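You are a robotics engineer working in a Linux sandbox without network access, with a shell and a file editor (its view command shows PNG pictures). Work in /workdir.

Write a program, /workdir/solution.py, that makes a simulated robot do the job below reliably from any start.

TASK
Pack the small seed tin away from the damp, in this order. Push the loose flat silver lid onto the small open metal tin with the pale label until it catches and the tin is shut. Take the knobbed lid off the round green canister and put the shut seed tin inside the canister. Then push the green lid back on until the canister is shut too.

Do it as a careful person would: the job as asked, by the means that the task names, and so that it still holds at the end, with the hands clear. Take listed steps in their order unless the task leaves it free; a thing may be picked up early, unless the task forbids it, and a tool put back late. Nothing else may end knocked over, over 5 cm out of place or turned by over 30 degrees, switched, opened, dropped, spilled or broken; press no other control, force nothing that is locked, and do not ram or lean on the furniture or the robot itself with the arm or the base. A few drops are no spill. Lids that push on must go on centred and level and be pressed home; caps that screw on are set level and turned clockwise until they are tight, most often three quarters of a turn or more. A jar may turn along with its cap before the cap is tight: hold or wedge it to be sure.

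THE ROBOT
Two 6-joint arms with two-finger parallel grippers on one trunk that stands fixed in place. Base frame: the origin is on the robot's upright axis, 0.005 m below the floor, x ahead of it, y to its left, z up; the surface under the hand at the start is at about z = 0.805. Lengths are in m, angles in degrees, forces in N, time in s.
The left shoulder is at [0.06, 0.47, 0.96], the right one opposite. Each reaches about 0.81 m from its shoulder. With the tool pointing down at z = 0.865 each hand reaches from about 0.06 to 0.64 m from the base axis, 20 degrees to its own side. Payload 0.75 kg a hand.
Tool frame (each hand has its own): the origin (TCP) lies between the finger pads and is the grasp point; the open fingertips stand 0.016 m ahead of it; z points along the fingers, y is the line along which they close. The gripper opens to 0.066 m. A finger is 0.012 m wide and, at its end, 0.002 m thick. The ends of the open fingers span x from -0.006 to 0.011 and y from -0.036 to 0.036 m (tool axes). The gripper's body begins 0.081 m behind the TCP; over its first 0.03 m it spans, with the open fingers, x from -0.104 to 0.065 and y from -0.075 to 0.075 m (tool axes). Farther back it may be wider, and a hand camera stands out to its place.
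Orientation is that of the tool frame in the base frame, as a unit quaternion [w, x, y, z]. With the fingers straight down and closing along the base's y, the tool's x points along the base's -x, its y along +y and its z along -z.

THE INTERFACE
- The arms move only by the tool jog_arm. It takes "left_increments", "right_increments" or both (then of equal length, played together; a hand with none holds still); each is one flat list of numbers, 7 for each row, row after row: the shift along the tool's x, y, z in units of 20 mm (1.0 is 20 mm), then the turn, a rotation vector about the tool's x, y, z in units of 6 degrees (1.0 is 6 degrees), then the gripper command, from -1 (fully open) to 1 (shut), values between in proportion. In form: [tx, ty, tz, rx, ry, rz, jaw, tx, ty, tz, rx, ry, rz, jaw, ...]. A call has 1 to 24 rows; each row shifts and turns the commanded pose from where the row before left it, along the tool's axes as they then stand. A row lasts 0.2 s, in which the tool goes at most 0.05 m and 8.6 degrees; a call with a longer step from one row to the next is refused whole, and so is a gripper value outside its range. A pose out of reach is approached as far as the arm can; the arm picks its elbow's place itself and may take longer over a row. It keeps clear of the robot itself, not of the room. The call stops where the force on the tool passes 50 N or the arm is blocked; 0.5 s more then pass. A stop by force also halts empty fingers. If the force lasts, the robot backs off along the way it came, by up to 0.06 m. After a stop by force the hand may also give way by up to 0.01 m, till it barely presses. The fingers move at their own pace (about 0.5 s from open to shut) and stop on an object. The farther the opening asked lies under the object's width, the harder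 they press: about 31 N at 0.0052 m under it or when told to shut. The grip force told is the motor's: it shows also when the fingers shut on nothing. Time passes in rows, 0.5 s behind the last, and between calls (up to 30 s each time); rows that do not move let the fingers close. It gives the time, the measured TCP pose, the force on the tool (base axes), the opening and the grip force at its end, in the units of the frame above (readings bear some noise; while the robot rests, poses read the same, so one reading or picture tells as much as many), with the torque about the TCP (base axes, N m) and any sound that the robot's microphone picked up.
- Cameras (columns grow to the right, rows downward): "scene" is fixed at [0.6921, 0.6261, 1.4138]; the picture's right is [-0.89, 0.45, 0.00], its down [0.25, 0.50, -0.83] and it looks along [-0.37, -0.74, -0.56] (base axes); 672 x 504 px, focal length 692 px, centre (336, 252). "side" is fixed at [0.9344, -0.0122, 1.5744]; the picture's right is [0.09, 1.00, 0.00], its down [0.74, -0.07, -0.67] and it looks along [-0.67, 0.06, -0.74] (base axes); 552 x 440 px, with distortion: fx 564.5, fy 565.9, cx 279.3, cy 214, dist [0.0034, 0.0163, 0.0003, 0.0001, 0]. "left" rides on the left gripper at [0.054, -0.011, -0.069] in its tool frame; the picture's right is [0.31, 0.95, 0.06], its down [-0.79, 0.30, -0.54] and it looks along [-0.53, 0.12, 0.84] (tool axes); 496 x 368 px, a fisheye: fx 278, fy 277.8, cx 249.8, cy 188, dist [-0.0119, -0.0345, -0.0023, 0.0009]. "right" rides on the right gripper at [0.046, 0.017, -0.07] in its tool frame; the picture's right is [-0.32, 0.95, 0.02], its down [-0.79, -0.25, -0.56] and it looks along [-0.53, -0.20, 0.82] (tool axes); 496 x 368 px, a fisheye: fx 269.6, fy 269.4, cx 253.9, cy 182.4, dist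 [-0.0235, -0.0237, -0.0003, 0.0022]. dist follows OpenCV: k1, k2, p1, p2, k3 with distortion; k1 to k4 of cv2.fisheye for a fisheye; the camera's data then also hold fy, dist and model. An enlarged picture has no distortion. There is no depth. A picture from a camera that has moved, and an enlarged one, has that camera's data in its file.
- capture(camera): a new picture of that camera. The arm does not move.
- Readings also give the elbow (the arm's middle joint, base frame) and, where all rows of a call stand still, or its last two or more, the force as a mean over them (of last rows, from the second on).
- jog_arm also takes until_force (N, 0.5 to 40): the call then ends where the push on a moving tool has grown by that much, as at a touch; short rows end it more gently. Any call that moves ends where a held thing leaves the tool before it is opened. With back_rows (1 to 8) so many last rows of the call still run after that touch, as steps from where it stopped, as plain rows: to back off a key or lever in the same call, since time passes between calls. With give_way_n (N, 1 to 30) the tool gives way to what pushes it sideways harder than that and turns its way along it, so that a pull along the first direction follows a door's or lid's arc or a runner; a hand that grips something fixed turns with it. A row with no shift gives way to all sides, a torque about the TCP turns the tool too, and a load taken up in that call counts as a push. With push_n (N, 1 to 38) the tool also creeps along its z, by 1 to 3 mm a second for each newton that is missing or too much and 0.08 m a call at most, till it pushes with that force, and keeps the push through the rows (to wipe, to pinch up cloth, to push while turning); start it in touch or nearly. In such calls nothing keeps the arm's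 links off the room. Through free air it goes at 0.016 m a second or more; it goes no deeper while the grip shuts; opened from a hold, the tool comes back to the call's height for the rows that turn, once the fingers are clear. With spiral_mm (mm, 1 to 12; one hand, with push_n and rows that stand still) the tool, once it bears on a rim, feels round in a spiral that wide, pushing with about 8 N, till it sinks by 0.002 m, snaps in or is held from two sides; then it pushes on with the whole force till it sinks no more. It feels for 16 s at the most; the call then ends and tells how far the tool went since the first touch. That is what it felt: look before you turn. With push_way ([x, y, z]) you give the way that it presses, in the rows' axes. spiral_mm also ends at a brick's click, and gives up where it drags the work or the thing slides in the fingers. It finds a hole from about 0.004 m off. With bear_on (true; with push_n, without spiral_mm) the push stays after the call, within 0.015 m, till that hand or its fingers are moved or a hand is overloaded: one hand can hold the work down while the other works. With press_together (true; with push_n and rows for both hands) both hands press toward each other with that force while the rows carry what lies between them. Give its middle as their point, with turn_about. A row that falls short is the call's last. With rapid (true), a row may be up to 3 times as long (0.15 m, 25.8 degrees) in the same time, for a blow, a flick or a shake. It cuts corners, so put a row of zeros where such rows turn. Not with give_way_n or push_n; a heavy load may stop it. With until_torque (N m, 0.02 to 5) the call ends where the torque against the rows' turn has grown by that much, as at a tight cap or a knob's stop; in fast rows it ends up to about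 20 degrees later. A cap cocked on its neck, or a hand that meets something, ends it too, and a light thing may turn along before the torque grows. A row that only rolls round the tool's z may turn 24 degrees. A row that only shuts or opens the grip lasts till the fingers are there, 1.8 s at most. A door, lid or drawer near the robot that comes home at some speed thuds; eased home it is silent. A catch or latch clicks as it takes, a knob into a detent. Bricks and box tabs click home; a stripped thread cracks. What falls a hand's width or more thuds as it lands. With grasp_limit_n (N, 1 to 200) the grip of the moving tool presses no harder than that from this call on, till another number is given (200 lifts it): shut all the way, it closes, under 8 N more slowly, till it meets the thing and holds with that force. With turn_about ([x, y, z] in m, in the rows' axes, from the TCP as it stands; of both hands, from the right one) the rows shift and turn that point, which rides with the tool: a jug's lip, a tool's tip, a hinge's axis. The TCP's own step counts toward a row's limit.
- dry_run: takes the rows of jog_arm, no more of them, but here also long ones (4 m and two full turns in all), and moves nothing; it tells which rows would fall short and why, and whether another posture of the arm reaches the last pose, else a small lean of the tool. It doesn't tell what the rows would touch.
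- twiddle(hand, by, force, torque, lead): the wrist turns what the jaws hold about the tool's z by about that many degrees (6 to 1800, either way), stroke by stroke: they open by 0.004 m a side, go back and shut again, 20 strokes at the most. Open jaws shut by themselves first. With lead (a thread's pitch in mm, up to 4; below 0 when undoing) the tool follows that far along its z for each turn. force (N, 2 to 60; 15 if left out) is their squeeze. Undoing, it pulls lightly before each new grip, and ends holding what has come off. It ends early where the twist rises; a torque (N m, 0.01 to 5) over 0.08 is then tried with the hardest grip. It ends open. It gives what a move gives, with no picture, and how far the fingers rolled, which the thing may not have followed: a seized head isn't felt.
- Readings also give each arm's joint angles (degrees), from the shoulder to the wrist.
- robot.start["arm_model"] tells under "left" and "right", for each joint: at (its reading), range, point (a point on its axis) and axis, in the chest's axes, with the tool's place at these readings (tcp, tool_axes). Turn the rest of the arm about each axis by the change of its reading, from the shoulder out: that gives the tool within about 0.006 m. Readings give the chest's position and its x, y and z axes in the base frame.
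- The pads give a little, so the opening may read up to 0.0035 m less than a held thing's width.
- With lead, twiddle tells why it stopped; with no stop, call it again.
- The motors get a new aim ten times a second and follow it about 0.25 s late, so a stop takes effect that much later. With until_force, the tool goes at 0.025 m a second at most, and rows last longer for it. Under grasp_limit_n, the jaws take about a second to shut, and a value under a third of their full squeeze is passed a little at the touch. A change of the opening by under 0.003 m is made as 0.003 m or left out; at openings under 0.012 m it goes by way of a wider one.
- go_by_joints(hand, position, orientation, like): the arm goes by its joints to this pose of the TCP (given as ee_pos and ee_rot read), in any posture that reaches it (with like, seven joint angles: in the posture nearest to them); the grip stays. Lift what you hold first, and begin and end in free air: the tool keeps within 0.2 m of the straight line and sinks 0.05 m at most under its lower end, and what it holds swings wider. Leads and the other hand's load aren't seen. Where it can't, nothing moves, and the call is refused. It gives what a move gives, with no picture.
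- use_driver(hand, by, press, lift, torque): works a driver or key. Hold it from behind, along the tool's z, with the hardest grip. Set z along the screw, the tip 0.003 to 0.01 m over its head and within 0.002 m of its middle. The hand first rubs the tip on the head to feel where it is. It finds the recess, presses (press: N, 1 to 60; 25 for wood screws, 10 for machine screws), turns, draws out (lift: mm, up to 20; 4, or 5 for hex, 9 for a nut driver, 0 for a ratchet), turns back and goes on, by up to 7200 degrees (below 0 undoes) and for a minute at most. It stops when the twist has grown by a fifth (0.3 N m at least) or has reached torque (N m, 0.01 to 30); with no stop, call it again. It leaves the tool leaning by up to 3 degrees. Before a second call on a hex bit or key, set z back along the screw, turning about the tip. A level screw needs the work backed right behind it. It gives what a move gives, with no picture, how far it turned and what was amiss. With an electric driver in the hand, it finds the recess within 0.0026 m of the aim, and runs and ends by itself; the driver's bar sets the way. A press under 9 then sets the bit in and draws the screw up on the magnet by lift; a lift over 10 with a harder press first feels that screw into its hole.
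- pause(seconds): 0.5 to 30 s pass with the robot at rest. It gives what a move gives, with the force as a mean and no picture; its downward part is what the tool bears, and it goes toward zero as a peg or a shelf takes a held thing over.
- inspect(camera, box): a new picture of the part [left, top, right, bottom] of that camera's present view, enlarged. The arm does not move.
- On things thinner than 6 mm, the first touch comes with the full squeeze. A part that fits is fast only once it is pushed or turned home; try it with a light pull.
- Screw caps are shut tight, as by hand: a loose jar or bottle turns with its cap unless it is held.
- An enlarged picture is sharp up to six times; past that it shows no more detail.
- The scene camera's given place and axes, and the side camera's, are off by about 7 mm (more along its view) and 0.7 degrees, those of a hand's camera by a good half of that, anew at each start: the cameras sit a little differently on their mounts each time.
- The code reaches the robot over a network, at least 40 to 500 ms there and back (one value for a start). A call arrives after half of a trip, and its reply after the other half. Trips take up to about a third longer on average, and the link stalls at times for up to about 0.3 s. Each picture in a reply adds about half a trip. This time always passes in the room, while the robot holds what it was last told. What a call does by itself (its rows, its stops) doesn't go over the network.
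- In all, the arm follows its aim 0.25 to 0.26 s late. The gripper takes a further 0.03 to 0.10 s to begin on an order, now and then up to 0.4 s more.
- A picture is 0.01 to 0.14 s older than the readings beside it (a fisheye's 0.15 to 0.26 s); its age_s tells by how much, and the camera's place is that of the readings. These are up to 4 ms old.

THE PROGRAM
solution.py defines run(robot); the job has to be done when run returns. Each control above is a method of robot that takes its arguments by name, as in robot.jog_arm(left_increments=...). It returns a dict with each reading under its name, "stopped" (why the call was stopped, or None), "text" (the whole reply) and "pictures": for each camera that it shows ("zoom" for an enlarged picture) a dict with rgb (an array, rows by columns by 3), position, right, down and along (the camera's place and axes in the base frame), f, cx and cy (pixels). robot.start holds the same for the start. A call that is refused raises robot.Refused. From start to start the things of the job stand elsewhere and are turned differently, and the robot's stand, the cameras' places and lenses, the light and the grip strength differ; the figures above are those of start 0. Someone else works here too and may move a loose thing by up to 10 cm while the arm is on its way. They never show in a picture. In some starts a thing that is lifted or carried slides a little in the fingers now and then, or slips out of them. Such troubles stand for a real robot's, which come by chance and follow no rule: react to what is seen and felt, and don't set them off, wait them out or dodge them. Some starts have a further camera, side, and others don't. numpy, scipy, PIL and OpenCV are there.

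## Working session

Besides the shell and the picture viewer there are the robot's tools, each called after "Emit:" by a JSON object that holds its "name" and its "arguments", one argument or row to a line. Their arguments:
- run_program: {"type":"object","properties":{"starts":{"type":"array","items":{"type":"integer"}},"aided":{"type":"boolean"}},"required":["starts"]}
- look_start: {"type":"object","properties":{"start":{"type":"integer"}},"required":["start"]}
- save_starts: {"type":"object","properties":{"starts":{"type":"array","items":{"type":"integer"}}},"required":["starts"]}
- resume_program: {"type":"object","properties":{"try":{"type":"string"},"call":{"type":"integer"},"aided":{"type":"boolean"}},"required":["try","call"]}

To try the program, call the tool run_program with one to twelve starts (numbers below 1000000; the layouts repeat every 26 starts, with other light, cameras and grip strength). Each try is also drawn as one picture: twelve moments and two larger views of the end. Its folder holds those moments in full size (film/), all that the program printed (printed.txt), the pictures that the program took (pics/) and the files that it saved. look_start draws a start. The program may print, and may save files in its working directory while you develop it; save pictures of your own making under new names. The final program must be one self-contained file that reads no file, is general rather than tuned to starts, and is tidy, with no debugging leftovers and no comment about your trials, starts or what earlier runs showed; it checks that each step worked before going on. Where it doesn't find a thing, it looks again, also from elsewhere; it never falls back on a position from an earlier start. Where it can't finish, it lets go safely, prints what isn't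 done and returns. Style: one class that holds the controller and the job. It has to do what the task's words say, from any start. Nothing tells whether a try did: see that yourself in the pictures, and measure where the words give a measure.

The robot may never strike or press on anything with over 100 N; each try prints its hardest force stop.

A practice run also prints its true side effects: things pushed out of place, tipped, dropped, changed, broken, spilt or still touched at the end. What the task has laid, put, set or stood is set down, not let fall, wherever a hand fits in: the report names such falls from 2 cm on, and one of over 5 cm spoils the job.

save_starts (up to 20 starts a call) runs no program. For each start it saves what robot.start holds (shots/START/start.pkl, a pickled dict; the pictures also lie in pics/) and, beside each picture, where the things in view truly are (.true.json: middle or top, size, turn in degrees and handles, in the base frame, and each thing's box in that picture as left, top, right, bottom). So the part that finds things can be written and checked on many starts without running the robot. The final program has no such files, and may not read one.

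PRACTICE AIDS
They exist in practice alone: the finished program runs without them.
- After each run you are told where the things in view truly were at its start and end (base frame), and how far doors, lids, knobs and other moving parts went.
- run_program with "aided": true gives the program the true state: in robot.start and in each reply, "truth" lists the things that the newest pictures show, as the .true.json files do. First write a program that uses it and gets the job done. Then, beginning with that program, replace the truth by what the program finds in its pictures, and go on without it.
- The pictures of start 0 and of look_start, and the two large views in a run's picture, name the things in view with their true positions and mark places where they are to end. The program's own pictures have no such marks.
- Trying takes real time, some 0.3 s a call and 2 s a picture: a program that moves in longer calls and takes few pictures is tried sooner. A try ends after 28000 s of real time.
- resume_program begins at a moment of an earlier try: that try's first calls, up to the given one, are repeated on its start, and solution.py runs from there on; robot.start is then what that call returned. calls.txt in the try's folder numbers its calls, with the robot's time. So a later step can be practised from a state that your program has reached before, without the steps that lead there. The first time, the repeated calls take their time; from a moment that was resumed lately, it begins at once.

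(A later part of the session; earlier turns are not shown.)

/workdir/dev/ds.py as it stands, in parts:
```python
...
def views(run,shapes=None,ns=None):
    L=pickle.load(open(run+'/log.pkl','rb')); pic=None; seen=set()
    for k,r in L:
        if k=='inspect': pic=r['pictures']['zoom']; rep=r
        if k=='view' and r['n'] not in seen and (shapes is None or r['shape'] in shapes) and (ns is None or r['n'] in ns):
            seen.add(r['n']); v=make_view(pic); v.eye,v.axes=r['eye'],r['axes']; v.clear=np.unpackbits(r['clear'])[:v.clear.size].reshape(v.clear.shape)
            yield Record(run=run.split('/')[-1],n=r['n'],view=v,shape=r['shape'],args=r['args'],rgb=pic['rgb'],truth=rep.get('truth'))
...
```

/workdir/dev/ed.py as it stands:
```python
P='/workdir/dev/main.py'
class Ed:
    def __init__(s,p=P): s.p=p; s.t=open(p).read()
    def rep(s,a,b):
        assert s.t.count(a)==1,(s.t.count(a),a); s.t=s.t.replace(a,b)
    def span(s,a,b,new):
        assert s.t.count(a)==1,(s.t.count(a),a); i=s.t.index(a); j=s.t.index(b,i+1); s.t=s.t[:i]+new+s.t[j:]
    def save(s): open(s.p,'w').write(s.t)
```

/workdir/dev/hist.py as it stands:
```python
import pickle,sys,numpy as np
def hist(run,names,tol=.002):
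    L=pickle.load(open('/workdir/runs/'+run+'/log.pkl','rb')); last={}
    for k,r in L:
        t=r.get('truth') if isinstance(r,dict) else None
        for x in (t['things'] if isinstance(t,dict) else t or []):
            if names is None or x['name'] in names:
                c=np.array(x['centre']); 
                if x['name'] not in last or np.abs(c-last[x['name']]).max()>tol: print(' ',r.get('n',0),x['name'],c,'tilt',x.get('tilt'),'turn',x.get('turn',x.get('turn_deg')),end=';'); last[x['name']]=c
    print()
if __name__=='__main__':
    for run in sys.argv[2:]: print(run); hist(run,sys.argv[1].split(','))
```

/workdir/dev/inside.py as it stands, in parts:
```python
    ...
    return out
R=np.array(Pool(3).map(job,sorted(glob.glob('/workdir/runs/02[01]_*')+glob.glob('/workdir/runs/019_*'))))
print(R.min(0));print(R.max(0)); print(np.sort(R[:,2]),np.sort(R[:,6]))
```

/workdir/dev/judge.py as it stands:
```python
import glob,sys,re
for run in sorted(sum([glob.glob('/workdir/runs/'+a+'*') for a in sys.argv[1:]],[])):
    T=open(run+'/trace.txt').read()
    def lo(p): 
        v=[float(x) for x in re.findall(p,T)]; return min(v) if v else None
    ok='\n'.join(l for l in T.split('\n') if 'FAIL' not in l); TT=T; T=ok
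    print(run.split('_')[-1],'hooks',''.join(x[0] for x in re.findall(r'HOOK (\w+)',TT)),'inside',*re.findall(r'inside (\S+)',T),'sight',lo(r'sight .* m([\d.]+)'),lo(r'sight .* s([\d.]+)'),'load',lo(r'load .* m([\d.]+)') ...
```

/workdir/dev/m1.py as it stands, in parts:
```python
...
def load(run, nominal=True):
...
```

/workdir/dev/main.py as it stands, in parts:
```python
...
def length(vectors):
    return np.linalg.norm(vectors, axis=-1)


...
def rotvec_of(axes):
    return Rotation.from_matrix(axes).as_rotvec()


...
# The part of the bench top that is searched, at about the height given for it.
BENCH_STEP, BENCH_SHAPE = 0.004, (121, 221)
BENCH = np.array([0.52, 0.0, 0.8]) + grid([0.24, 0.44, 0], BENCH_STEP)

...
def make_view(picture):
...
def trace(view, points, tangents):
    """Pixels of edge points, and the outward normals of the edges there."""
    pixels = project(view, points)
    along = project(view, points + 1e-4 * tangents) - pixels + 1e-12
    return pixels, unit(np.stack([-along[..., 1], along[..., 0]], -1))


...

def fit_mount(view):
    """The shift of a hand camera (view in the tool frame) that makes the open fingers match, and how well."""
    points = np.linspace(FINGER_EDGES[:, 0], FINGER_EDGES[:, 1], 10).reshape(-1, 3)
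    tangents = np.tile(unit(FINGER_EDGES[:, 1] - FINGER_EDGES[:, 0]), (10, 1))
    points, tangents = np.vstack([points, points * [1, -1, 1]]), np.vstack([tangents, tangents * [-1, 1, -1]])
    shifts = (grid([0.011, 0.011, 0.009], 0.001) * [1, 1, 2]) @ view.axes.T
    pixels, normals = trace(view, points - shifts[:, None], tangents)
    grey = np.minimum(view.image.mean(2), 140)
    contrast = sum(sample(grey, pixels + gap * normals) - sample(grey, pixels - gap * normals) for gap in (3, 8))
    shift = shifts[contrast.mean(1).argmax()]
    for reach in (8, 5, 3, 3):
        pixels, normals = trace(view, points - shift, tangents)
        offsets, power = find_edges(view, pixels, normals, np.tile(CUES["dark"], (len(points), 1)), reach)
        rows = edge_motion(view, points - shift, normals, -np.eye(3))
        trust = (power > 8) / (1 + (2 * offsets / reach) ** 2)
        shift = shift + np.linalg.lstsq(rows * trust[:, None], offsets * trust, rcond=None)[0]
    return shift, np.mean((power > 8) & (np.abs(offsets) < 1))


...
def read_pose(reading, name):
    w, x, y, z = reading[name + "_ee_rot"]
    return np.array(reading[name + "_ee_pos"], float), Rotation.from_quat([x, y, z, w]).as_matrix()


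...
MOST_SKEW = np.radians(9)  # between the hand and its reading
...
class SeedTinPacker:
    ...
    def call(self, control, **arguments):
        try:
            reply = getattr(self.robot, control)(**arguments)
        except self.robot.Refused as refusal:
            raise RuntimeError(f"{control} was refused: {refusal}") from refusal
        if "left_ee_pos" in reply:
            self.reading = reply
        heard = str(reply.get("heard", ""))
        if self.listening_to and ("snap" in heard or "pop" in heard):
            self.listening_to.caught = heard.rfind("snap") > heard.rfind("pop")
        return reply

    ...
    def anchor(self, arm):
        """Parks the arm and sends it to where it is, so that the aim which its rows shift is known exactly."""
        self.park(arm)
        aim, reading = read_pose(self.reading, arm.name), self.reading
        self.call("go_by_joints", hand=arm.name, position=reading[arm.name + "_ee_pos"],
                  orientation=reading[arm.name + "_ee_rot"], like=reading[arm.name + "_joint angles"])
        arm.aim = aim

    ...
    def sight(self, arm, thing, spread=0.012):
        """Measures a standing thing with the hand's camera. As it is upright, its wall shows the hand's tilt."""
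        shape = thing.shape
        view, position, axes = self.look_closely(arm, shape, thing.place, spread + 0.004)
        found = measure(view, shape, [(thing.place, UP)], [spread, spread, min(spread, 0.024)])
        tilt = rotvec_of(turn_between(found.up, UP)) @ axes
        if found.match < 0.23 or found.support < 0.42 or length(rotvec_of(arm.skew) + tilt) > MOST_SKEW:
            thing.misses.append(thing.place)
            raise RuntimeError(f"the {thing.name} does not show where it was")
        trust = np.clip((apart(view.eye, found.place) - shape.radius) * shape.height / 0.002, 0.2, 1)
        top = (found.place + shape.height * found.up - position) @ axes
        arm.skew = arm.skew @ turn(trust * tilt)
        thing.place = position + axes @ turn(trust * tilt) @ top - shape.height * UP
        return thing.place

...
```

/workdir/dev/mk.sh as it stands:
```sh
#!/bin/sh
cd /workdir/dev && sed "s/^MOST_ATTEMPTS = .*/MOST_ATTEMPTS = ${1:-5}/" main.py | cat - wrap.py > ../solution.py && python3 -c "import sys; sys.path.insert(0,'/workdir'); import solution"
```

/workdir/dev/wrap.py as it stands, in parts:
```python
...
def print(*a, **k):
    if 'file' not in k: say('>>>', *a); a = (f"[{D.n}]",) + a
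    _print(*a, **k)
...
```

Emit:
{"name": "run_program", "arguments": {
  "starts": [45,46,47,48,49,50,51,52,53,54,55,56],
  "aided": true
}}

```text
start 45: the program ran to its end; ended at 414 s after 216 calls; force stops 0; side effects: none; picture: runs/024_start45/film.png
truly, at the start (base frame, m): marigold seed tin middle [0.444, -0.112, 0.832], turned -133.0 degrees; storage tin middle [0.47, 0.102, 0.848], turned -94.0 degrees; lid middle [0.47, 0.102, 0.901], turned -94.0 degrees; tin lid middle [0.451, -0.292, 0.81], turned -101.0 degrees
truly, at the end (base frame, m): marigold seed tin middle [0.482, 0.092, 0.836], turned -114.0 degrees; storage tin middle [0.477, 0.096, 0.848], turned -95.0 degrees; lid middle [0.477, 0.096, 0.901], turned -93.0 degrees; tin lid middle [0.482, 0.092, 0.862], turned -64.0 degrees; grow bag rim middle [0.557, 0.506, 0.996]; open grow bag middle [0.557, 0.507, 0.88], turned -97.0 degrees
[216] The shut seed tin is in the shut canister.

start 46: the program ran to its end; ended at 369 s after 191 calls; force stops 0; side effects: none; picture: runs/024_start46/film.png
truly, at the start (base frame, m): marigold seed tin middle [0.441, 0.003, 0.827], turned 41.0 degrees; storage tin middle [0.546, 0.13, 0.843], turned 90.0 degrees; lid middle [0.546, 0.13, 0.896], turned 90.0 degrees; tin lid middle [0.418, -0.129, 0.804], turned -96.0 degrees
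truly, at the end (base frame, m): marigold seed tin middle [0.562, 0.119, 0.831], turned 53.0 degrees; storage tin middle [0.554, 0.122, 0.843], turned 88.0 degrees; lid middle [0.554, 0.122, 0.896], turned 89.0 degrees; tin lid middle [0.562, 0.119, 0.857], turned -77.0 degrees; potting scoop middle [0.555, -0.354, 0.819], turned -83.0 degrees
[191] The shut seed tin is in the shut canister.

start 47: the program ran to its end; ended at 427 s after 245 calls; force stops 0; side effects: none; picture: runs/024_start47/film.png
truly, at the start (base frame, m): marigold seed tin middle [0.533, 0.034, 0.83], turned 161.0 degrees; storage tin middle [0.432, 0.278, 0.846], turned -32.0 degrees; lid middle [0.432, 0.278, 0.899], turned -32.0 degrees; tin lid middle [0.457, -0.052, 0.808], turned -81.0 degrees
truly, at the end (base frame, m): marigold seed tin middle [0.44, 0.274, 0.834], turned 175.0 degrees; storage tin middle [0.44, 0.274, 0.846], turned -31.0 degrees; lid middle [0.44, 0.274, 0.899], turned -33.0 degrees; tin lid middle [0.44, 0.274, 0.86], turned -66.0 degrees
[33] Setback: the fingers did not shut on the silver lid.
[245] The shut seed tin is in the shut canister.

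start 48: the program ran to its end; ended at 451 s after 206 calls; force stops 0; side effects: none; picture: runs/024_start48/film.png
truly, at the start (base frame, m): marigold seed tin middle [0.53, -0.099, 0.83], turned 83.0 degrees; storage tin middle [0.454, 0.181, 0.846], turned 1.0 degrees; lid middle [0.454, 0.181, 0.899], turned 1.0 degrees; tin lid middle [0.453, -0.215, 0.807], turned -72.0 degrees; grow bag rim middle [0.44, 0.591, 0.993]
truly, at the end (base frame, m): marigold seed tin middle [0.469, 0.174, 0.834], turned 132.0 degrees; storage tin middle [0.462, 0.174, 0.846], turned 1.0 degrees; lid middle [0.462, 0.175, 0.898], turned 1.0 degrees; tin lid middle [0.469, 0.174, 0.86], turned -22.0 degrees; grow bag rim middle [0.44, 0.591, 0.993]; open grow bag middle [0.44, 0.591, 0.877], turned -90.0 degrees
[206] The shut seed tin is in the shut canister.

start 49: the program ran to its end; ended at 455 s after 249 calls; force stops 0; side effects: none; picture: runs/024_start49/film.png
truly, at the start (base frame, m): marigold seed tin middle [0.499, -0.022, 0.836], turned 38.0 degrees; storage tin middle [0.599, 0.153, 0.852], turned 92.0 degrees; lid middle [0.599, 0.153, 0.905], turned 92.0 degrees
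truly, at the end (base frame, m): marigold seed tin middle [0.62, 0.144, 0.84], turned 57.0 degrees; storage tin middle [0.608, 0.151, 0.852], turned 91.0 degrees; lid middle [0.608, 0.151, 0.905], turned 91.0 degrees; grow bag rim middle [0.484, 0.595, 0.999]; tin lid middle [0.62, 0.144, 0.866], turned -52.0 degrees
[249] The shut seed tin is in the shut canister.

start 50: the program ran to its end; ended at 423 s after 227 calls; force stops 0; side effects: none; picture: runs/024_start50/film.png
truly, at the start (base frame, m): marigold seed tin middle [0.512, -0.085, 0.838], turned -163.0 degrees; storage tin middle [0.496, 0.155, 0.854], turned -114.0 degrees; lid middle [0.496, 0.155, 0.907], turned -114.0 degrees; ball of twine middle [0.557, -0.766, 0.844], turned -91.0 degrees; small spray bottle middle [0.534, -0.92, 0.922], turned 109.0 degrees; plant label middle [0.512, -0.656, 0.81], turned -92.0 degrees
truly, at the end (base frame, m): marigold seed tin middle [0.503, 0.148, 0.842], turned -136.0 degrees; storage tin middle [0.502, 0.147, 0.854], turned -116.0 degrees; lid middle [0.502, 0.148, 0.907], turned -113.0 degrees; tin lid middle [0.503, 0.148, 0.868], turned -88.0 degrees; grow bag rim middle [0.426, 0.604, 1.002]; open grow bag middle [0.427, 0.604, 0.886], turned -91.0 degrees
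[227] The shut seed tin is in the shut canister.

start 51: the program ran to its end; ended at 411 s after 224 calls; force stops 0; side effects: none; picture: runs/024_start51/film.png
truly, at the start (base frame, m): marigold seed tin middle [0.434, -0.107, 0.834], turned -96.0 degrees; storage tin middle [0.464, 0.069, 0.85], turned 7.0 degrees; lid middle [0.464, 0.069, 0.903], turned 7.0 degrees; tin lid middle [0.462, -0.242, 0.811], turned -88.0 degrees
truly, at the end (base frame, m): marigold seed tin middle [0.479, 0.054, 0.838], turned -47.0 degrees; storage tin middle [0.471, 0.062, 0.85], turned 8.0 degrees; lid middle [0.471, 0.062, 0.903], turned 4.0 degrees; tin lid middle [0.479, 0.054, 0.864], turned -16.0 degrees; grow bag rim middle [0.54, 0.554, 0.998]
[224] The shut seed tin is in the shut canister.

start 52: the program ran to its end; ended at 388 s after 205 calls; force stops 0; side effects: none; picture: runs/024_start52/film.png
truly, at the start (base frame, m): marigold seed tin middle [0.548, -0.152, 0.834], turned 11.0 degrees; storage tin middle [0.526, 0.196, 0.85], turned 8.0 degrees; lid middle [0.526, 0.196, 0.903], turned 8.0 degrees; ball of twine middle [0.603, -0.749, 0.84], turned -31.0 degrees; small spray bottle trigger middle [0.629, -0.918, 0.985], turned to -0.0 degrees (shut 0.0, open 20.0); small spray bottle middle [0.617, -0.889, 0.917], turned 112.0 degrees; plant label middle [0.583, -0.594, 0.806], turned -55.0 degrees; tin lid middle [0.451, -0.155, 0.811], turned -57.0 degrees
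truly, at the end (base frame, m): marigold seed tin middle [0.538, 0.18, 0.838], turned 54.0 degrees; storage tin middle [0.533, 0.193, 0.85], turned 7.0 degrees; lid middle [0.533, 0.193, 0.903], turned 8.0 degrees; tin lid middle [0.538, 0.18, 0.864], turned -24.0 degrees; grow bag rim middle [0.436, 0.628, 0.998]
truly, parts that move: small spray bottle trigger turns from 0 (shut) to 20 (open) degrees: -0 at the start, -0 to -0 on the way, -0 at the end
[205] The shut seed tin is in the shut canister.

start 53: the program ran to its end; ended at 484 s after 265 calls; force stops 0; side effects: none; picture: runs/024_start53/film.png
truly, at the start (base frame, m): marigold seed tin middle [0.495, 0.032, 0.837], turned 107.0 degrees; storage tin middle [0.506, 0.269, 0.853], turned 97.0 degrees; lid middle [0.506, 0.269, 0.906], turned 97.0 degrees; tin lid middle [0.447, -0.145, 0.814], turned -60.0 degrees
truly, at the end (base frame, m): marigold seed tin middle [0.515, 0.263, 0.841], turned 127.0 degrees; storage tin middle [0.512, 0.263, 0.853], turned 97.0 degrees; lid middle [0.512, 0.263, 0.906], turned 94.0 degrees; tin lid middle [0.515, 0.263, 0.867], turned -19.0 degrees; grow bag rim middle [0.399, 0.652, 1.001]; bark crumb middle [0.587, 0.354, 0.809], turned 75.0 degrees
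[265] The shut seed tin is in the shut canister.

start 54: the program ran to its end; ended at 441 s after 245 calls; force stops 0; side effects: none; picture: runs/024_start54/film.png
truly, at the start (base frame, m): marigold seed tin middle [0.492, -0.069, 0.819], turned -21.0 degrees; storage tin middle [0.381, 0.119, 0.835], turned -102.0 degrees; lid middle [0.381, 0.119, 0.888], turned -102.0 degrees; ball of twine middle [0.706, -0.735, 0.825], turned -84.0 degrees; small spray bottle middle [0.702, -0.891, 0.902], turned 116.0 degrees; small spray bottle trigger middle [0.715, -0.918, 0.97], turned to -0.0 degrees (shut 0.0, open 20.0)
truly, at the end (base frame, m): marigold seed tin middle [0.39, 0.103, 0.823], turned 17.0 degrees; storage tin middle [0.383, 0.107, 0.835], turned -99.0 degrees; lid middle [0.384, 0.107, 0.888], turned -104.0 degrees; tin lid middle [0.39, 0.103, 0.849], turned -9.0 degrees; grow bag rim middle [0.407, 0.608, 0.983]; open grow bag middle [0.407, 0.608, 0.867], turned -84.0 degrees
truly, parts that move: small spray bottle trigger turns from 0 (shut) to 20 (open) degrees: -0 at the start, -0 to -0 on the way, -0 at the end
[14] Setback: the seed tin does not show where it was.
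[245] The shut seed tin is in the shut canister.

start 55: the program ran to its end; ended at 306 s after 176 calls; force stops 0; side effects: none; picture: runs/024_start55/film.png
truly, at the start (base frame, m): marigold seed tin middle [0.473, 0.017, 0.825], turned 40.0 degrees; storage tin middle [0.42, 0.135, 0.841], turned -61.0 degrees; lid middle [0.42, 0.135, 0.894], turned -61.0 degrees; tin lid middle [0.417, -0.116, 0.802], turned -107.0 degrees
truly, at the end (base frame, m): marigold seed tin middle [0.43, 0.126, 0.829], turned 48.0 degrees; storage tin middle [0.424, 0.127, 0.841], turned -59.0 degrees; lid middle [0.424, 0.127, 0.893], turned -60.0 degrees; tin lid middle [0.43, 0.126, 0.855], turned -93.0 degrees
[176] The shut seed tin is in the shut canister.

start 56: the program ran to its end; ended at 391 s after 215 calls; force stops 0; side effects: none; picture: runs/024_start56/film.png
truly, at the start (base frame, m): marigold seed tin middle [0.387, -0.128, 0.825], turned 121.0 degrees; storage tin middle [0.498, 0.066, 0.841], turned -113.0 degrees; lid middle [0.498, 0.066, 0.894], turned -113.0 degrees; tin lid middle [0.462, -0.192, 0.803], turned -121.0 degrees
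truly, at the end (base frame, m): marigold seed tin middle [0.506, 0.06, 0.829], turned 152.0 degrees; storage tin middle [0.5, 0.063, 0.841], turned -114.0 degrees; lid middle [0.5, 0.063, 0.894], turned -112.0 degrees; tin lid middle [0.506, 0.06, 0.855], turned -80.0 degrees; grow bag rim middle [0.49, 0.59, 0.989]
[51] Setback: the seed tin does not show where it was.
[215] The shut seed tin is in the shut canister.
```

```bash
cd /workdir && python3 dev/judge.py 024
```

```text
start45 hooks TT inside 0.19 0.77 sight 0.39 0.53 load 0.44 0.57 peek 0.51 fails
start46 hooks TT inside 0.15 0.71 sight 0.3 0.52 load 0.42 0.69 peek 0.52 fails
start47 hooks TT inside 0.22 0.71 sight 0.29 0.55 load 0.5 0.7 peek 0.49 fails
start48 hooks TT inside 0.21 0.72 sight 0.37 0.56 load 0.51 0.74 peek 0.5 fails
start49 hooks TT inside 0.18 0.82 sight 0.38 0.59 load 0.26 0.44 peek 0.45 fails
start50 hooks TT inside 0.22 0.79 sight 0.33 0.63 load 0.35 0.64 peek 0.44 fails
start51 hooks TT inside 0.15 0.81 sight 0.3 0.66 load 0.46 0.7 peek 0.51 fails
start52 hooks TT inside 0.24 0.79 sight 0.32 0.57 load 0.54 0.78 peek 0.47 fails
start53 hooks TT inside 0.25 0.69 sight 0.3 0.6 load 0.51 0.77 peek 0.63 fails
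start54 hooks TT inside 0.28 0.79 sight 0.42 0.56 load 0.45 0.67 peek 0.47 fails ('seed tin', '[-48.8,51.7,-3.2]')
start55 hooks TT inside 0.24 0.64 sight 0.44 0.53 load 0.47 0.77 peek 0.43 fails
start56 hooks TT inside 0.17 0.79 sight 0.24 0.56 load 0.42 0.68 peek 0.47 fails ('seed tin', '[36.6,62.3,1.7]')
```

```bash
cd /workdir && cut -c1-230 runs/024_start47/trace.txt | sed -n 2,22p; python3 dev/hist.py "tin lid" 024_start47 | head -8; python3 - <<'E'
import pickle,numpy as np
L=pickle.load(open(f'/workdir/runs/024_start47/log.pkl','rb'))
for k,r in L:
    if k=='jog_arm' and 23<=r['n']<=35: print(r['n'],r['time_s'],r['stopped'],r['right_grip_width'],r['right_finger_force'],r['right_ee_pos'],r['right_contact_force'])
E
grep 'm0.2[0-9]' runs/024_start56/trace.txt | cut -c1-200
```

```text
[1 3s]    follow l 11 [-0.4,0.0,6.0]
[2 7s]    follow r 18 [-1.3,-1.3,5.9]
[8 9s] survey canister [424.0,272.0,800.0] err [-8.0,-6.0,-1.0] seed tin [516.0,20.0,800.0] err [-17.0,-14.0,-1.0] silver lid [520.0,68.0,800.0] err [63.0,120.0,-1.0] cams [(1.0, '[11.5,-0.4,-3.0]'), (1.0, '[3.6,0.3,-7.7]')]
[8 9s] PUT_LID_ON seed tin
[8 9s]  spot seed tin [412.0,24.0,800.0]
[11 27s]  sight l silver lid [541.9,29.3,837.0] m0.29 s0.67 up [2.6 2.2] skew [-2.3 -0.4  0.8] err [84.9,81.3,36.0]
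[13 31s]  sight l seed tin [531.3,38.6,803.6] m0.54 s0.60 up [-1.1  1.1] skew [-2.3  1.2  0.7] err [-1.7,4.6,2.6]
[13 31s]  axes l lean 24 swing [0, 0]
[14 34s]    follow l 9 [-1.1,-1.5,-4.2]
[15 34s]  sight l seed tin [531.2,36.4,803.3] m0.63 s0.83 up [ 0.4 -1.2] skew [-1.7  0.1  0.5] err [-1.8,2.4,2.3]
[17 38s]  sight l seed tin [534.7,37.0,802.8] m0.44 s0.75 up [0.1 0.3] skew [-2.   0.2  0.7] err [1.7,3.0,1.8]
[19 41s]  sight l seed tin [532.1,35.8,803.3] m0.62 s0.75 up [-0.5  0. ] skew [-1.7  0.6  0.6] err [-0.9,1.8,2.3]
[20 46s] GRASP left silver lid
[22 49s]  sight l silver lid [537.1,33.1,843.1] m0.66 s0.63 up [ 0.5 -0.5] skew [-1.7  0.3  0.6] err [80.1,85.1,42.1]
[24 51s]  sight l silver lid [537.9,32.7,843.1] m0.66 s0.62 up [ 0.4 -0.3] skew [-1.7  0.2  0.6] err [80.9,84.7,42.1]
[31 59s]  lower -0.9,0.6,18.1|0 0.6,0.1,14.6|4 0.1,0.2,11.6|6 -0.8,-1.0,9.6|6 -0.0,-0.1,7.9|4 0.3,-0.1,3.2|5 -0.3,0.4,-0.0|5 7
[33 62s] >>> Setback: the fingers did not shut on the silver lid.
[33 62s] FREE_HANDS
[43 76s] survey canister [432.0,276.0,800.0] err [0.0,-2.0,-1.0] seed tin [532.0,40.0,800.0] err [-3.0,6.0,-1.0] silver lid [436.0,-64.0,800.0] err [-21.0,-12.0,-1.0] cams [(1.0, '[11.5,-0.4,-3.0]'), (1.0, '[3.6,0.3,-7.7]')]
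[43 76s] PUT_LID_ON seed tin
[43 76s]  spot seed tin [404.0,48.0,800.0]
024_start47
  0 tin lid [ 0.457 -0.052  0.808] tilt 0 turn None;  109 tin lid [ 0.459 -0.052  0.828] tilt 0 turn None;  110 tin lid [0.385 0.069 0.898] tilt 1 turn None;  113 tin lid [0.389 0.024 0.879] tilt 18 turn None;  114 tin lid [0.397 0.036 0.871] tilt 18 turn None;  115 tin lid [0.409 0.053 0.858] tilt 1 turn None;  116 tin lid [0.41  0.054 0.856] tilt 1 turn None;  177 tin lid [0.41  0.053 0.878] tilt 0 turn None;  178 tin lid [0.416 0.242 0.97 ] tilt 0 turn None;  181 tin lid [0.431 0.278 0.892] tilt 0 turn None;  182 tin lid [0.431 0.278 0.89 ] tilt 0 turn None;  183 tin lid [0.431 0.278 0.888] tilt 0 turn None;  184 tin lid [0.43  0.278 0.884] tilt 0 turn None;  185 tin lid [0.431 0.279 0.882] tilt 0 turn None;  186 tin lid [0.431 0.279 0.879] tilt 0 turn None;  187 tin lid [0.431 0.279 0.877] tilt 0 turn None;  188 tin lid [0.431 0.278 0.875] tilt 0 turn None;  189 tin lid [0.43  0.278 0.872] tilt 0 turn None;  192 tin lid [0.431 0.278 0.87 ] tilt 0 turn None;  194 tin lid [0.432 0.277 0.875] tilt 0 turn None;  196 tin lid [0.432 0.277 0.86 ] tilt 0 turn None;  232 tin lid [0.44  0.274 0.86 ] tilt 0 turn None;
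23 51.1 None 0.066 0.1 [0.2586, -0.2513, 1.0856] [0.1, -0.5, 4.3]
25 53.4 None 0.066 0.1 [0.2586, -0.2513, 1.0856] [0.0, -0.5, 4.0]
26 54.4 None 0.066 0.0 [0.2586, -0.2513, 1.0856] [-0.2, 0.2, 3.8]
27 55.4 None 0.066 0.0 [0.2586, -0.2513, 1.0856] [0.8, -0.4, 3.7]
28 56.4 None 0.066 0.1 [0.2586, -0.2513, 1.0856] [0.1, -0.6, 4.7]
29 57.4 None 0.066 0.1 [0.2586, -0.2513, 1.0856] [-1.1, -1.5, 4.1]
30 58.4 None 0.066 0.0 [0.2586, -0.2513, 1.0856] [-0.9, -1.1, 4.6]
31 59.3 None 0.066 0.1 [0.2586, -0.2513, 1.0856] [-0.5, -0.9, 3.6]
32 60.3 None 0.066 0.1 [0.2586, -0.2513, 1.0856] [0.2, -0.2, 4.0]
33 61.7 None 0.066 0.0 [0.2586, -0.2513, 1.0856] [0.4, 0.0, 4.2]
34 62.7 None 0.066 0.1 [0.2586, -0.2513, 1.0856] [-0.3, -0.8, 4.1]
35 64.5 None 0.066 0.0 [0.2586, -0.2513, 1.0856] [-0.9, -0.4, 4.2]
[10 25s]  sight r seed tin [389.2,-121.6,797.2] m0.24 s0.56 up [ 1. -2.] skew [ 2.1  0.7 -0. ] err [2.2,6.4,1.2]
[49 81s]  sight r seed tin [372.6,-25.7,797.7] m0.29 s0.65 up [-0.4 -1.1] skew [0.4 2.8 0. ] err [-3.4,6.3,1.7]
[51 86s]  sight r seed tin FAIL m0.20 s0.24 up [ 0.5 -0.3] skew [0.4 2.8 0. ] err [36.6,62.3,1.7]
[64 117s]  sight r seed tin [333.2,-80.0,795.4] m0.28 s0.61 up [-0.1  0.6] skew [0.1 2.2 0. ] err [-2.8,8.0,-0.6]
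```

```bash
cd /workdir/dev && cat > mt.py <<'E'
from ds import *
import re,inspect
from multiprocessing import Pool
src=inspect.getsource(M.fit_mount).replace('0.011, 0.011, 0.009','0.014, 0.014, 0.01').replace('def fit_mount','def fit2'); exec(src)
def job(run):
    L=pickle.load(open(run+'/log.pkl','rb')); out=[]; seen=set()
    for k,r in L:
        if k in('jog_arm','go_by_joints'): rd=r
        if k=='capture' and r['args']['camera'] in ('left','right') and r['args']['camera'] not in seen:
            n=r['args']['camera']; seen.add(n); p,a=read_pose(r if 'left_ee_pos' in r else rd,n); c=make_view(r['pictures'][n]); c.eye,c.axes=(c.eye-p)@a,a.T@c.axes
            s,m=fit_mount(c); s2,m2=fit2(c); out.append([*(s@c.axes*1000),m,length(s2-s)*1000,m2])
    return out
runs=sorted(glob.glob('/workdir/runs/02[014]_*')+glob.glob('/workdir/runs/019_*'))
R=np.array(sum(Pool(2).map(job,runs),[])); print(len(R),R.std(0),R.min(0),R.max(0))
Z=[float(m) for run in runs for m in re.findall(r'sight \w [\w ]+ \[[-\d.]+,[-\d.]+,([\d.]+)\] m',open(run+'/trace.txt').read())]
print(np.sort(Z)[:8],np.sort(Z)[-10:])
E
python3 mt.py; cd ..; grep -h survey runs/02[014]_*/trace.txt runs/019_*/trace.txt | python3 -c "
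import sys,re,numpy as np
E={}
for l in sys.stdin:
    for n,e in re.findall(r'(canister|seed tin|silver lid|green lid) \S+ err (\S+)',l): E.setdefault(n,[]).append(round(np.hypot(*eval(e)[:2])))
for k,v in E.items(): print(k,len(v),sorted(v)[-8:])"
```

```text
94 [2.624 2.713 4.563 0.087 0.    0.087] [-6.601 -7.493 -9.955  0.47   0.     0.47 ] [6.615 5.594 8.845 1.    0.    1.   ]
[786.3 786.6 786.8 786.8 786.8 786.8 787.4 787.5] [810.7 810.9 811.5 811.6 812.7 813.3 813.4 837.  843.1 843.1]
canister 61 [17, 18, 19, 22, 24, 24, 24, 25]
seed tin 60 [14, 16, 16, 17, 18, 19, 22, 43]
silver lid 60 [19, 19, 19, 19, 20, 22, 24, 136]
green lid 1 [17]
```

```bash
cd /workdir/dev && python3 - <<'E'
from ed import *
e=Ed()
e.rep('''        if found.match < 0.23 or found.support < 0.42 or length(rotvec_of(arm.skew) + tilt) > MOST_SKEW:
''','''        stands = abs(found.place[2] - BENCH_HEIGHT) < 0.027 and length(rotvec_of(arm.skew) + tilt) < MOST_SKEW
        if found.match < 0.23 or found.support < 0.42 or not stands:
''')
e.rep('''BENCH_STEP, BENCH_SHAPE = 0.004, (121, 221)
BENCH = np.array([0.52, 0.0, 0.8])''','''BENCH_HEIGHT, BENCH_STEP, BENCH_SHAPE = 0.8, 0.004, (121, 221)
BENCH = np.array([0.52, 0.0, BENCH_HEIGHT])''')
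e.save()
E
./mk.sh 7; n=$(grep -n '\-\- handling' main.py | cut -d: -f1); sed -n "$n,\$p" main.py
```

```text
    # ------------------------------------------------------------ handling

    def grasp(self, arm, thing, axes):
        shape, load = thing.shape, make_load(thing, axes)
        hover = (shape.height - shape.grip + 0.024) * UP
        for _ in range(3):
            expected = thing.place
            self.travel(arm, *load_pose(load, expected + hover, axes))
            if length(self.sight(arm, thing) - expected) < 0.008:
                break
        self.glide(arm, load_pose(load, thing.place + hover - 0.008 * UP, axes), step=0.004)
        if self.lower(arm, *load_pose(load, thing.place, axes)) > 0.004:
            raise RuntimeError(f"the fingers did not get down round the {thing.name}")
        self.set_fingers(arm, 0.0)
        if not self.holds(arm, shape):
            raise RuntimeError(f"the fingers did not shut on the {thing.name}")
        arm.load = load

    def carry(self, arm, place, axes, tilt=0.0):
        """Takes the load's foot to a place, no higher than the things on the way demand."""
        load, (here, here_axes) = arm.load, self.pose(arm)
        position, axes = load_pose(load, place, axes, tilt)
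        way = np.linspace(here + here_axes @ load.place, place, 30)
        tops = [other.place[2] + other.shape.height + 0.02 for other in self.others(load.thing)
                if apart(way, other.place).min() < other.shape.radius + 0.08]
        self.travel(arm, position, axes, max(tops, default=0) + position[2] - place[2])

    def set_down(self, arm, spot, axes):
        thing = arm.load.thing
        self.carry(arm, spot + 0.018 * UP, axes)
        with suppress(RuntimeError):  # it can be set down by touch alone
            self.sight_load(arm)
        if self.lower(arm, *load_pose(arm.load, spot, axes), beyond=0.014) < -0.012:
            self.bare &= apart(BENCH, spot) > 0.06
            raise RuntimeError(f"nothing bore the {thing.name} where it was to stand")
        thing.place = spot
        self.let_go(arm)

    def bring_within_range(self, thing, arms):
        """Moves the thing to a handier spot if one of these arms would have to lean far; tells whether it did."""
        arm = self.nearer_arm(thing)
        arms = {user.name: user for user in (*arms, arm)}.values()
        spot = self.free_spot(thing, arms)
        before, after = (max(apart(user.shoulder, place) for user in arms) for place in (thing.place, spot))
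        if before < max(EASY_RANGE, after + 0.03):
            return False
        self.locate(arm, thing)
        spot = self.free_spot(thing, arms)
        stations = [(place + thing.shape.grip * UP, 0.04) for place in (thing.place, spot)]
        at_thing, at_spot = self.choose_axes(arm, stations, [thing])
        self.grasp(arm, thing, at_thing)
        self.rise(arm, 0.02)
        self.set_down(arm, spot, at_spot)
        return True

    def hook_on(self, arm, base, axes, tilted_rim, level_rim):
        """Takes the held lid along HOOK_PATH and tells whether it then sits level over the rim."""
        shape, legs = base.lid.shape, []
        for (start, _), (end, count) in zip(HOOK_PATH, HOOK_PATH[1:]):
            legs.append([])
            for out, above, dip in 0.001 * np.linspace(start, end, count + 1):
                place = level_rim + (tilted_rim - level_rim) * dip / HOOK_DIP + out * outward(axes) + above * UP
                legs[-1].append(load_pose(arm.load, place, axes, dip / shape.radius))
        self.glide(arm, legs[0][0], step=0.008)
        self.follow(arm, legs[0][1:])
        miss = np.clip(legs[0][-1][0] - self.pose(arm)[0], -0.004, 0.004)
        self.follow(arm, [(position + 0.8 * miss, axes) for leg in legs[1:] for position, axes in leg[1:]])
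        base.place = level_rim - base.shape.height * UP + HOOK_PUSH * outward(axes)
        seat = base.place + (base.shape.height - shape.depth) * UP
        self.lower(arm, *load_pose(arm.load, seat, axes), beyond=0.009)
        lid = self.sight_load(arm)
        return base.caught or (-0.007 < (lid.place - seat)[2] < 0.5 * shape.depth and apart(lid.up, UP) < 0.11)

    # ------------------------------------------------------------ steps

    def put_lid_on(self, base):
        lid = base.lid
        require(lid, base, self.can)
        arm = self.nearer_arm(lid if base is self.tin else base)
        if base is self.tin:
            self.bring_within_range(base, [arm, self.nearer_arm(self.can)])
        self.locate(arm, lid)
        base.lid_guesses = None
        self.locate(arm, base)
        rim, grip = base.shape.height * UP, lid.shape.grip * UP
        at_lid, at_base = self.choose_axes(arm, [(lid.place + grip, 0.04), (base.place + rim + grip, 0.05)], [lid])

        # The lid will hide the base, so the empty hand measures it from the poses that it will have.
        held = make_load(lid, at_lid)
        aside = lid.shape.radius * (0.3 * outward(at_base) - arm.side * at_base[:, 1]) + 0.03 * UP
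        marks, skews = [], []
        for offset, tilt in ((aside, 0), (0.02 * UP, HOOK_DIP / lid.shape.radius), (0.01 * UP, 0)):
            self.travel(arm, *load_pose(held, base.place + rim + offset, at_base, tilt))
            marks.append(self.sight(arm, base))
            skews.append(arm.skew)
        marks = np.array(marks)

        self.rise(arm, max(base.place[2] + CLEAR_HEIGHT - self.pose(arm)[0][2], 0))
        self.grasp(arm, lid, at_lid)
        self.rise(arm, 0.02)
        self.listening_to = base
        for _ in range(3):
            arm.skew = skews[0]
            self.carry(arm, base.place + rim + aside, at_base)
            self.sight_load(arm)
            marks += self.peek(arm, base, marks[0] + base.place - marks[2]) - marks[0]
            arm.skew = skews[2]
            if self.hook_on(arm, base, at_base, marks[1] + rim, marks[2] + rim):
                note_lid(base, on=True)
                self.let_go(arm)
                return
            self.rise(arm, 0.03)
        raise RuntimeError(f"the {lid.name} did not go over the rim")

    def press_home(self, base):
        """Presses the middle of the lid with the shut fingertips, harder and harder, until it snaps."""
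        require(base)
        arm = min(self.arms, key=lambda arm: apart(self.pose(arm)[0], base.place))
        if apart(self.pose(arm)[0], base.place) > 0.03:
            arm = self.nearer_arm(base)
            self.locate(arm, base)
        top = base.shape.height * UP
        axes, = self.choose_axes(arm, [(base.place + top + 0.016 * UP, 0.04)], [base])
        tip = axes @ (TIP - [TIP_HALF_WIDTH * np.clip(8 * axes[2, 0], -1, 1), 0, 0])
        self.travel(arm, base.place + top - tip + 0.016 * UP, axes)
        position = self.sight(arm, base) + top - tip
        self.set_fingers(arm, 0.0)
        self.listening_to = base
        gap = self.lower(arm, position, axes, beyond=0.009)
        if abs(gap) < 0.007:
            self.press(arm, tip, until=lambda: base.caught)
        self.rise(arm, 0.025)
        self.set_fingers(arm, FULL_OPENING)
        if base.caught:
            return
        if gap <= -0.007:
            doubt_lid(base, likely_on=False)
            raise RuntimeError(f"no lid was felt on the {base.name}")
        self.anchor(arm)
        self.take_lid_off(base)
        if not base.caught:
            raise RuntimeError(f"the {base.lid.name} did not snap")

    def take_lid_off(self, base):
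        require(base)
        lid, arm = base.lid, self.nearer_arm(base)
        self.locate(arm, base)
        lid.place = base.place
        spot = self.free_spot(lid, [arm])
        stations = [(base.place + base.shape.grip * UP, 0.05), (spot + lid.shape.grip * UP, 0.04)]
        at_base, at_spot = self.choose_axes(arm, stations, [base])
        self.listening_to, was_caught = base, base.caught
        self.grasp(arm, base, at_base)
        base.lid_guesses = None
        self.rise(arm, 0.035)
        whole, arm.load = arm.load, make_load(lid, at_base)
        note_lid(base, on=False)
        if base.caught or not was_caught:  # no pop told that the base has stayed behind
            self.carry(arm, base.place + (base.shape.height + 0.03) * UP - 0.04 * arm.side * at_base[:, 1], at_base)
            try:
                self.peek(arm, base, base.place)
            except RuntimeError:
                arm.load, spot, at_spot = whole, base.place, at_base
        base.caught = arm.load is whole
        note_lid(base, on=base.caught)
        self.set_down(arm, spot, at_spot)

    def open_canister(self):
        self.take_lid_off(self.can)
        if self.can.caught:
            raise RuntimeError("the green lid did not come off")

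    def stow_tin(self):
        require(self.can)
        arm = self.nearer_arm(self.can)
        self.listening_to = self.tin
        if not self.tin_shows_in_canister(arm):
            self.stand_tin_in_canister(arm)
            if not self.tin_shows_in_canister(arm):
                raise RuntimeError("the seed tin does not show in the canister")
        self.tin.loose = False

    def stand_tin_in_canister(self, arm):
        can, tin = self.can, self.tin
        require(tin)
        if self.bring_within_range(tin, [arm]):
            self.locate(arm, can)
        over = (OPEN_CAN.height + 0.02) * UP
        stations = [(tin.place + SHUT_TIN.grip * UP, 0.08), (can.place + over + SHUT_TIN.grip * UP, 0)]
        at_tin, at_can = self.choose_axes(arm, stations, [tin])
        aside = -0.04 * arm.side * at_can[:, 1]
        self.travel(arm, stations[1][0] + aside, at_can)
        self.sight(arm, can)
        skew = arm.skew
        self.locate(arm, tin)
        self.grasp(arm, tin, at_tin)
        self.rise(arm, 0.02)
        arm.skew = skew
        self.carry(arm, can.place + over + aside, at_can)
        if not tin.caught:
            arm.load = make_load(tin.lid, at_tin)
            note_lid(tin, on=False)
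            raise RuntimeError("the seed tin came off its lid")
        self.sight_load(arm)
        can.place = self.peek(arm, can, can.place)
        # Leaning fingers get deepest with the tin a little beyond the middle.
        floor = can.place + OPEN_CAN.floor * UP + min(-0.025 * at_can[2, 0], 0.012) * outward(at_can)
        self.glide(arm, load_pose(arm.load, floor + over - 0.004 * UP, at_can),
                   load_pose(arm.load, floor + 0.03 * UP, at_can), step=0.01)
        if self.lower(arm, *load_pose(arm.load, floor, at_can), beyond=0.003) > 0.035:
            raise RuntimeError("the seed tin did not go down into the canister")
        for _ in range(4):  # the fingers bear on the rim, and have to come off it before they can open
            position, axes = self.pose(arm)
            for _ in range(6):
                if self.pose(arm)[0][2] < position[2] + 0.0025:
                    self.nudge(arm, position + 0.004 * UP, axes)
            self.set_fingers(arm, 0.062)
            if self.reading[arm.name + "_grip_width"] > 0.0603:
                break
            self.set_fingers(arm, 0.0)
        self.rise(arm, 0.06)
        self.set_fingers(arm, FULL_OPENING)

    def steps_left(self):
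        can, tin = self.can, self.tin
        steps = [(tin.shape is OPEN_TIN, "put the silver lid on the seed tin", lambda: self.put_lid_on(tin)),
                 (not tin.caught, "press the silver lid home", lambda: self.press_home(tin)),
                 (tin.loose and can.shape is SHUT_CAN, "open the canister", self.open_canister),
                 (tin.loose, "put the seed tin in the canister", self.stow_tin),
                 (tin.loose or can.shape is OPEN_CAN, "put the green lid back on", lambda: self.put_lid_on(can)),
                 (tin.loose or not can.caught, "press the green lid home", lambda: self.press_home(can))]
        return [Record(words=words, do=do) for wanted, words, do in steps if wanted]

    def free_hands(self):
        """Sets down whatever is held, and takes both hands, open, out of the way."""
        for arm in self.arms:
            if arm.load:
                thing = arm.load.thing
                self.rise(arm, 0.02)
                spot = thing.place if thing is self.can else self.free_spot(thing, [arm])
                self.set_down(arm, spot, self.pose(arm)[1])
            self.set_fingers(arm, FULL_OPENING)
            self.park(arm)

    def work(self, attempt):
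        self.free_hands()
        for base in (self.tin, self.can):
            if base.lid_guesses:
                note_lid(base, on=next(base.lid_guesses) or base.caught)
        self.survey(attempt // 2 % len(LOOKOUTS))
        while self.steps_left():
            self.steps_left()[0].do()

    def persist(self, action, attempts):
        """Tries the action until it goes through, and tells whether it did."""
        for attempt in range(attempts):
            try:
                action(attempt)
                return True
            except RuntimeError as setback:
                print(f"Setback: {setback}.")
        return False

    def run(self):
        self.persist(self.work, MOST_ATTEMPTS)
        hands_clear = self.persist(lambda _: self.free_hands(), 4)
        undone = [step.words for step in self.steps_left()] + ([] if hands_clear else ["take the hands clear"])
        print("Not done: " + "; ".join(undone) + "." if undone else "The shut seed tin is in the shut canister.")


def run(robot):
    SeedTinPacker(robot).run()grep: warning: stray \ before -
```

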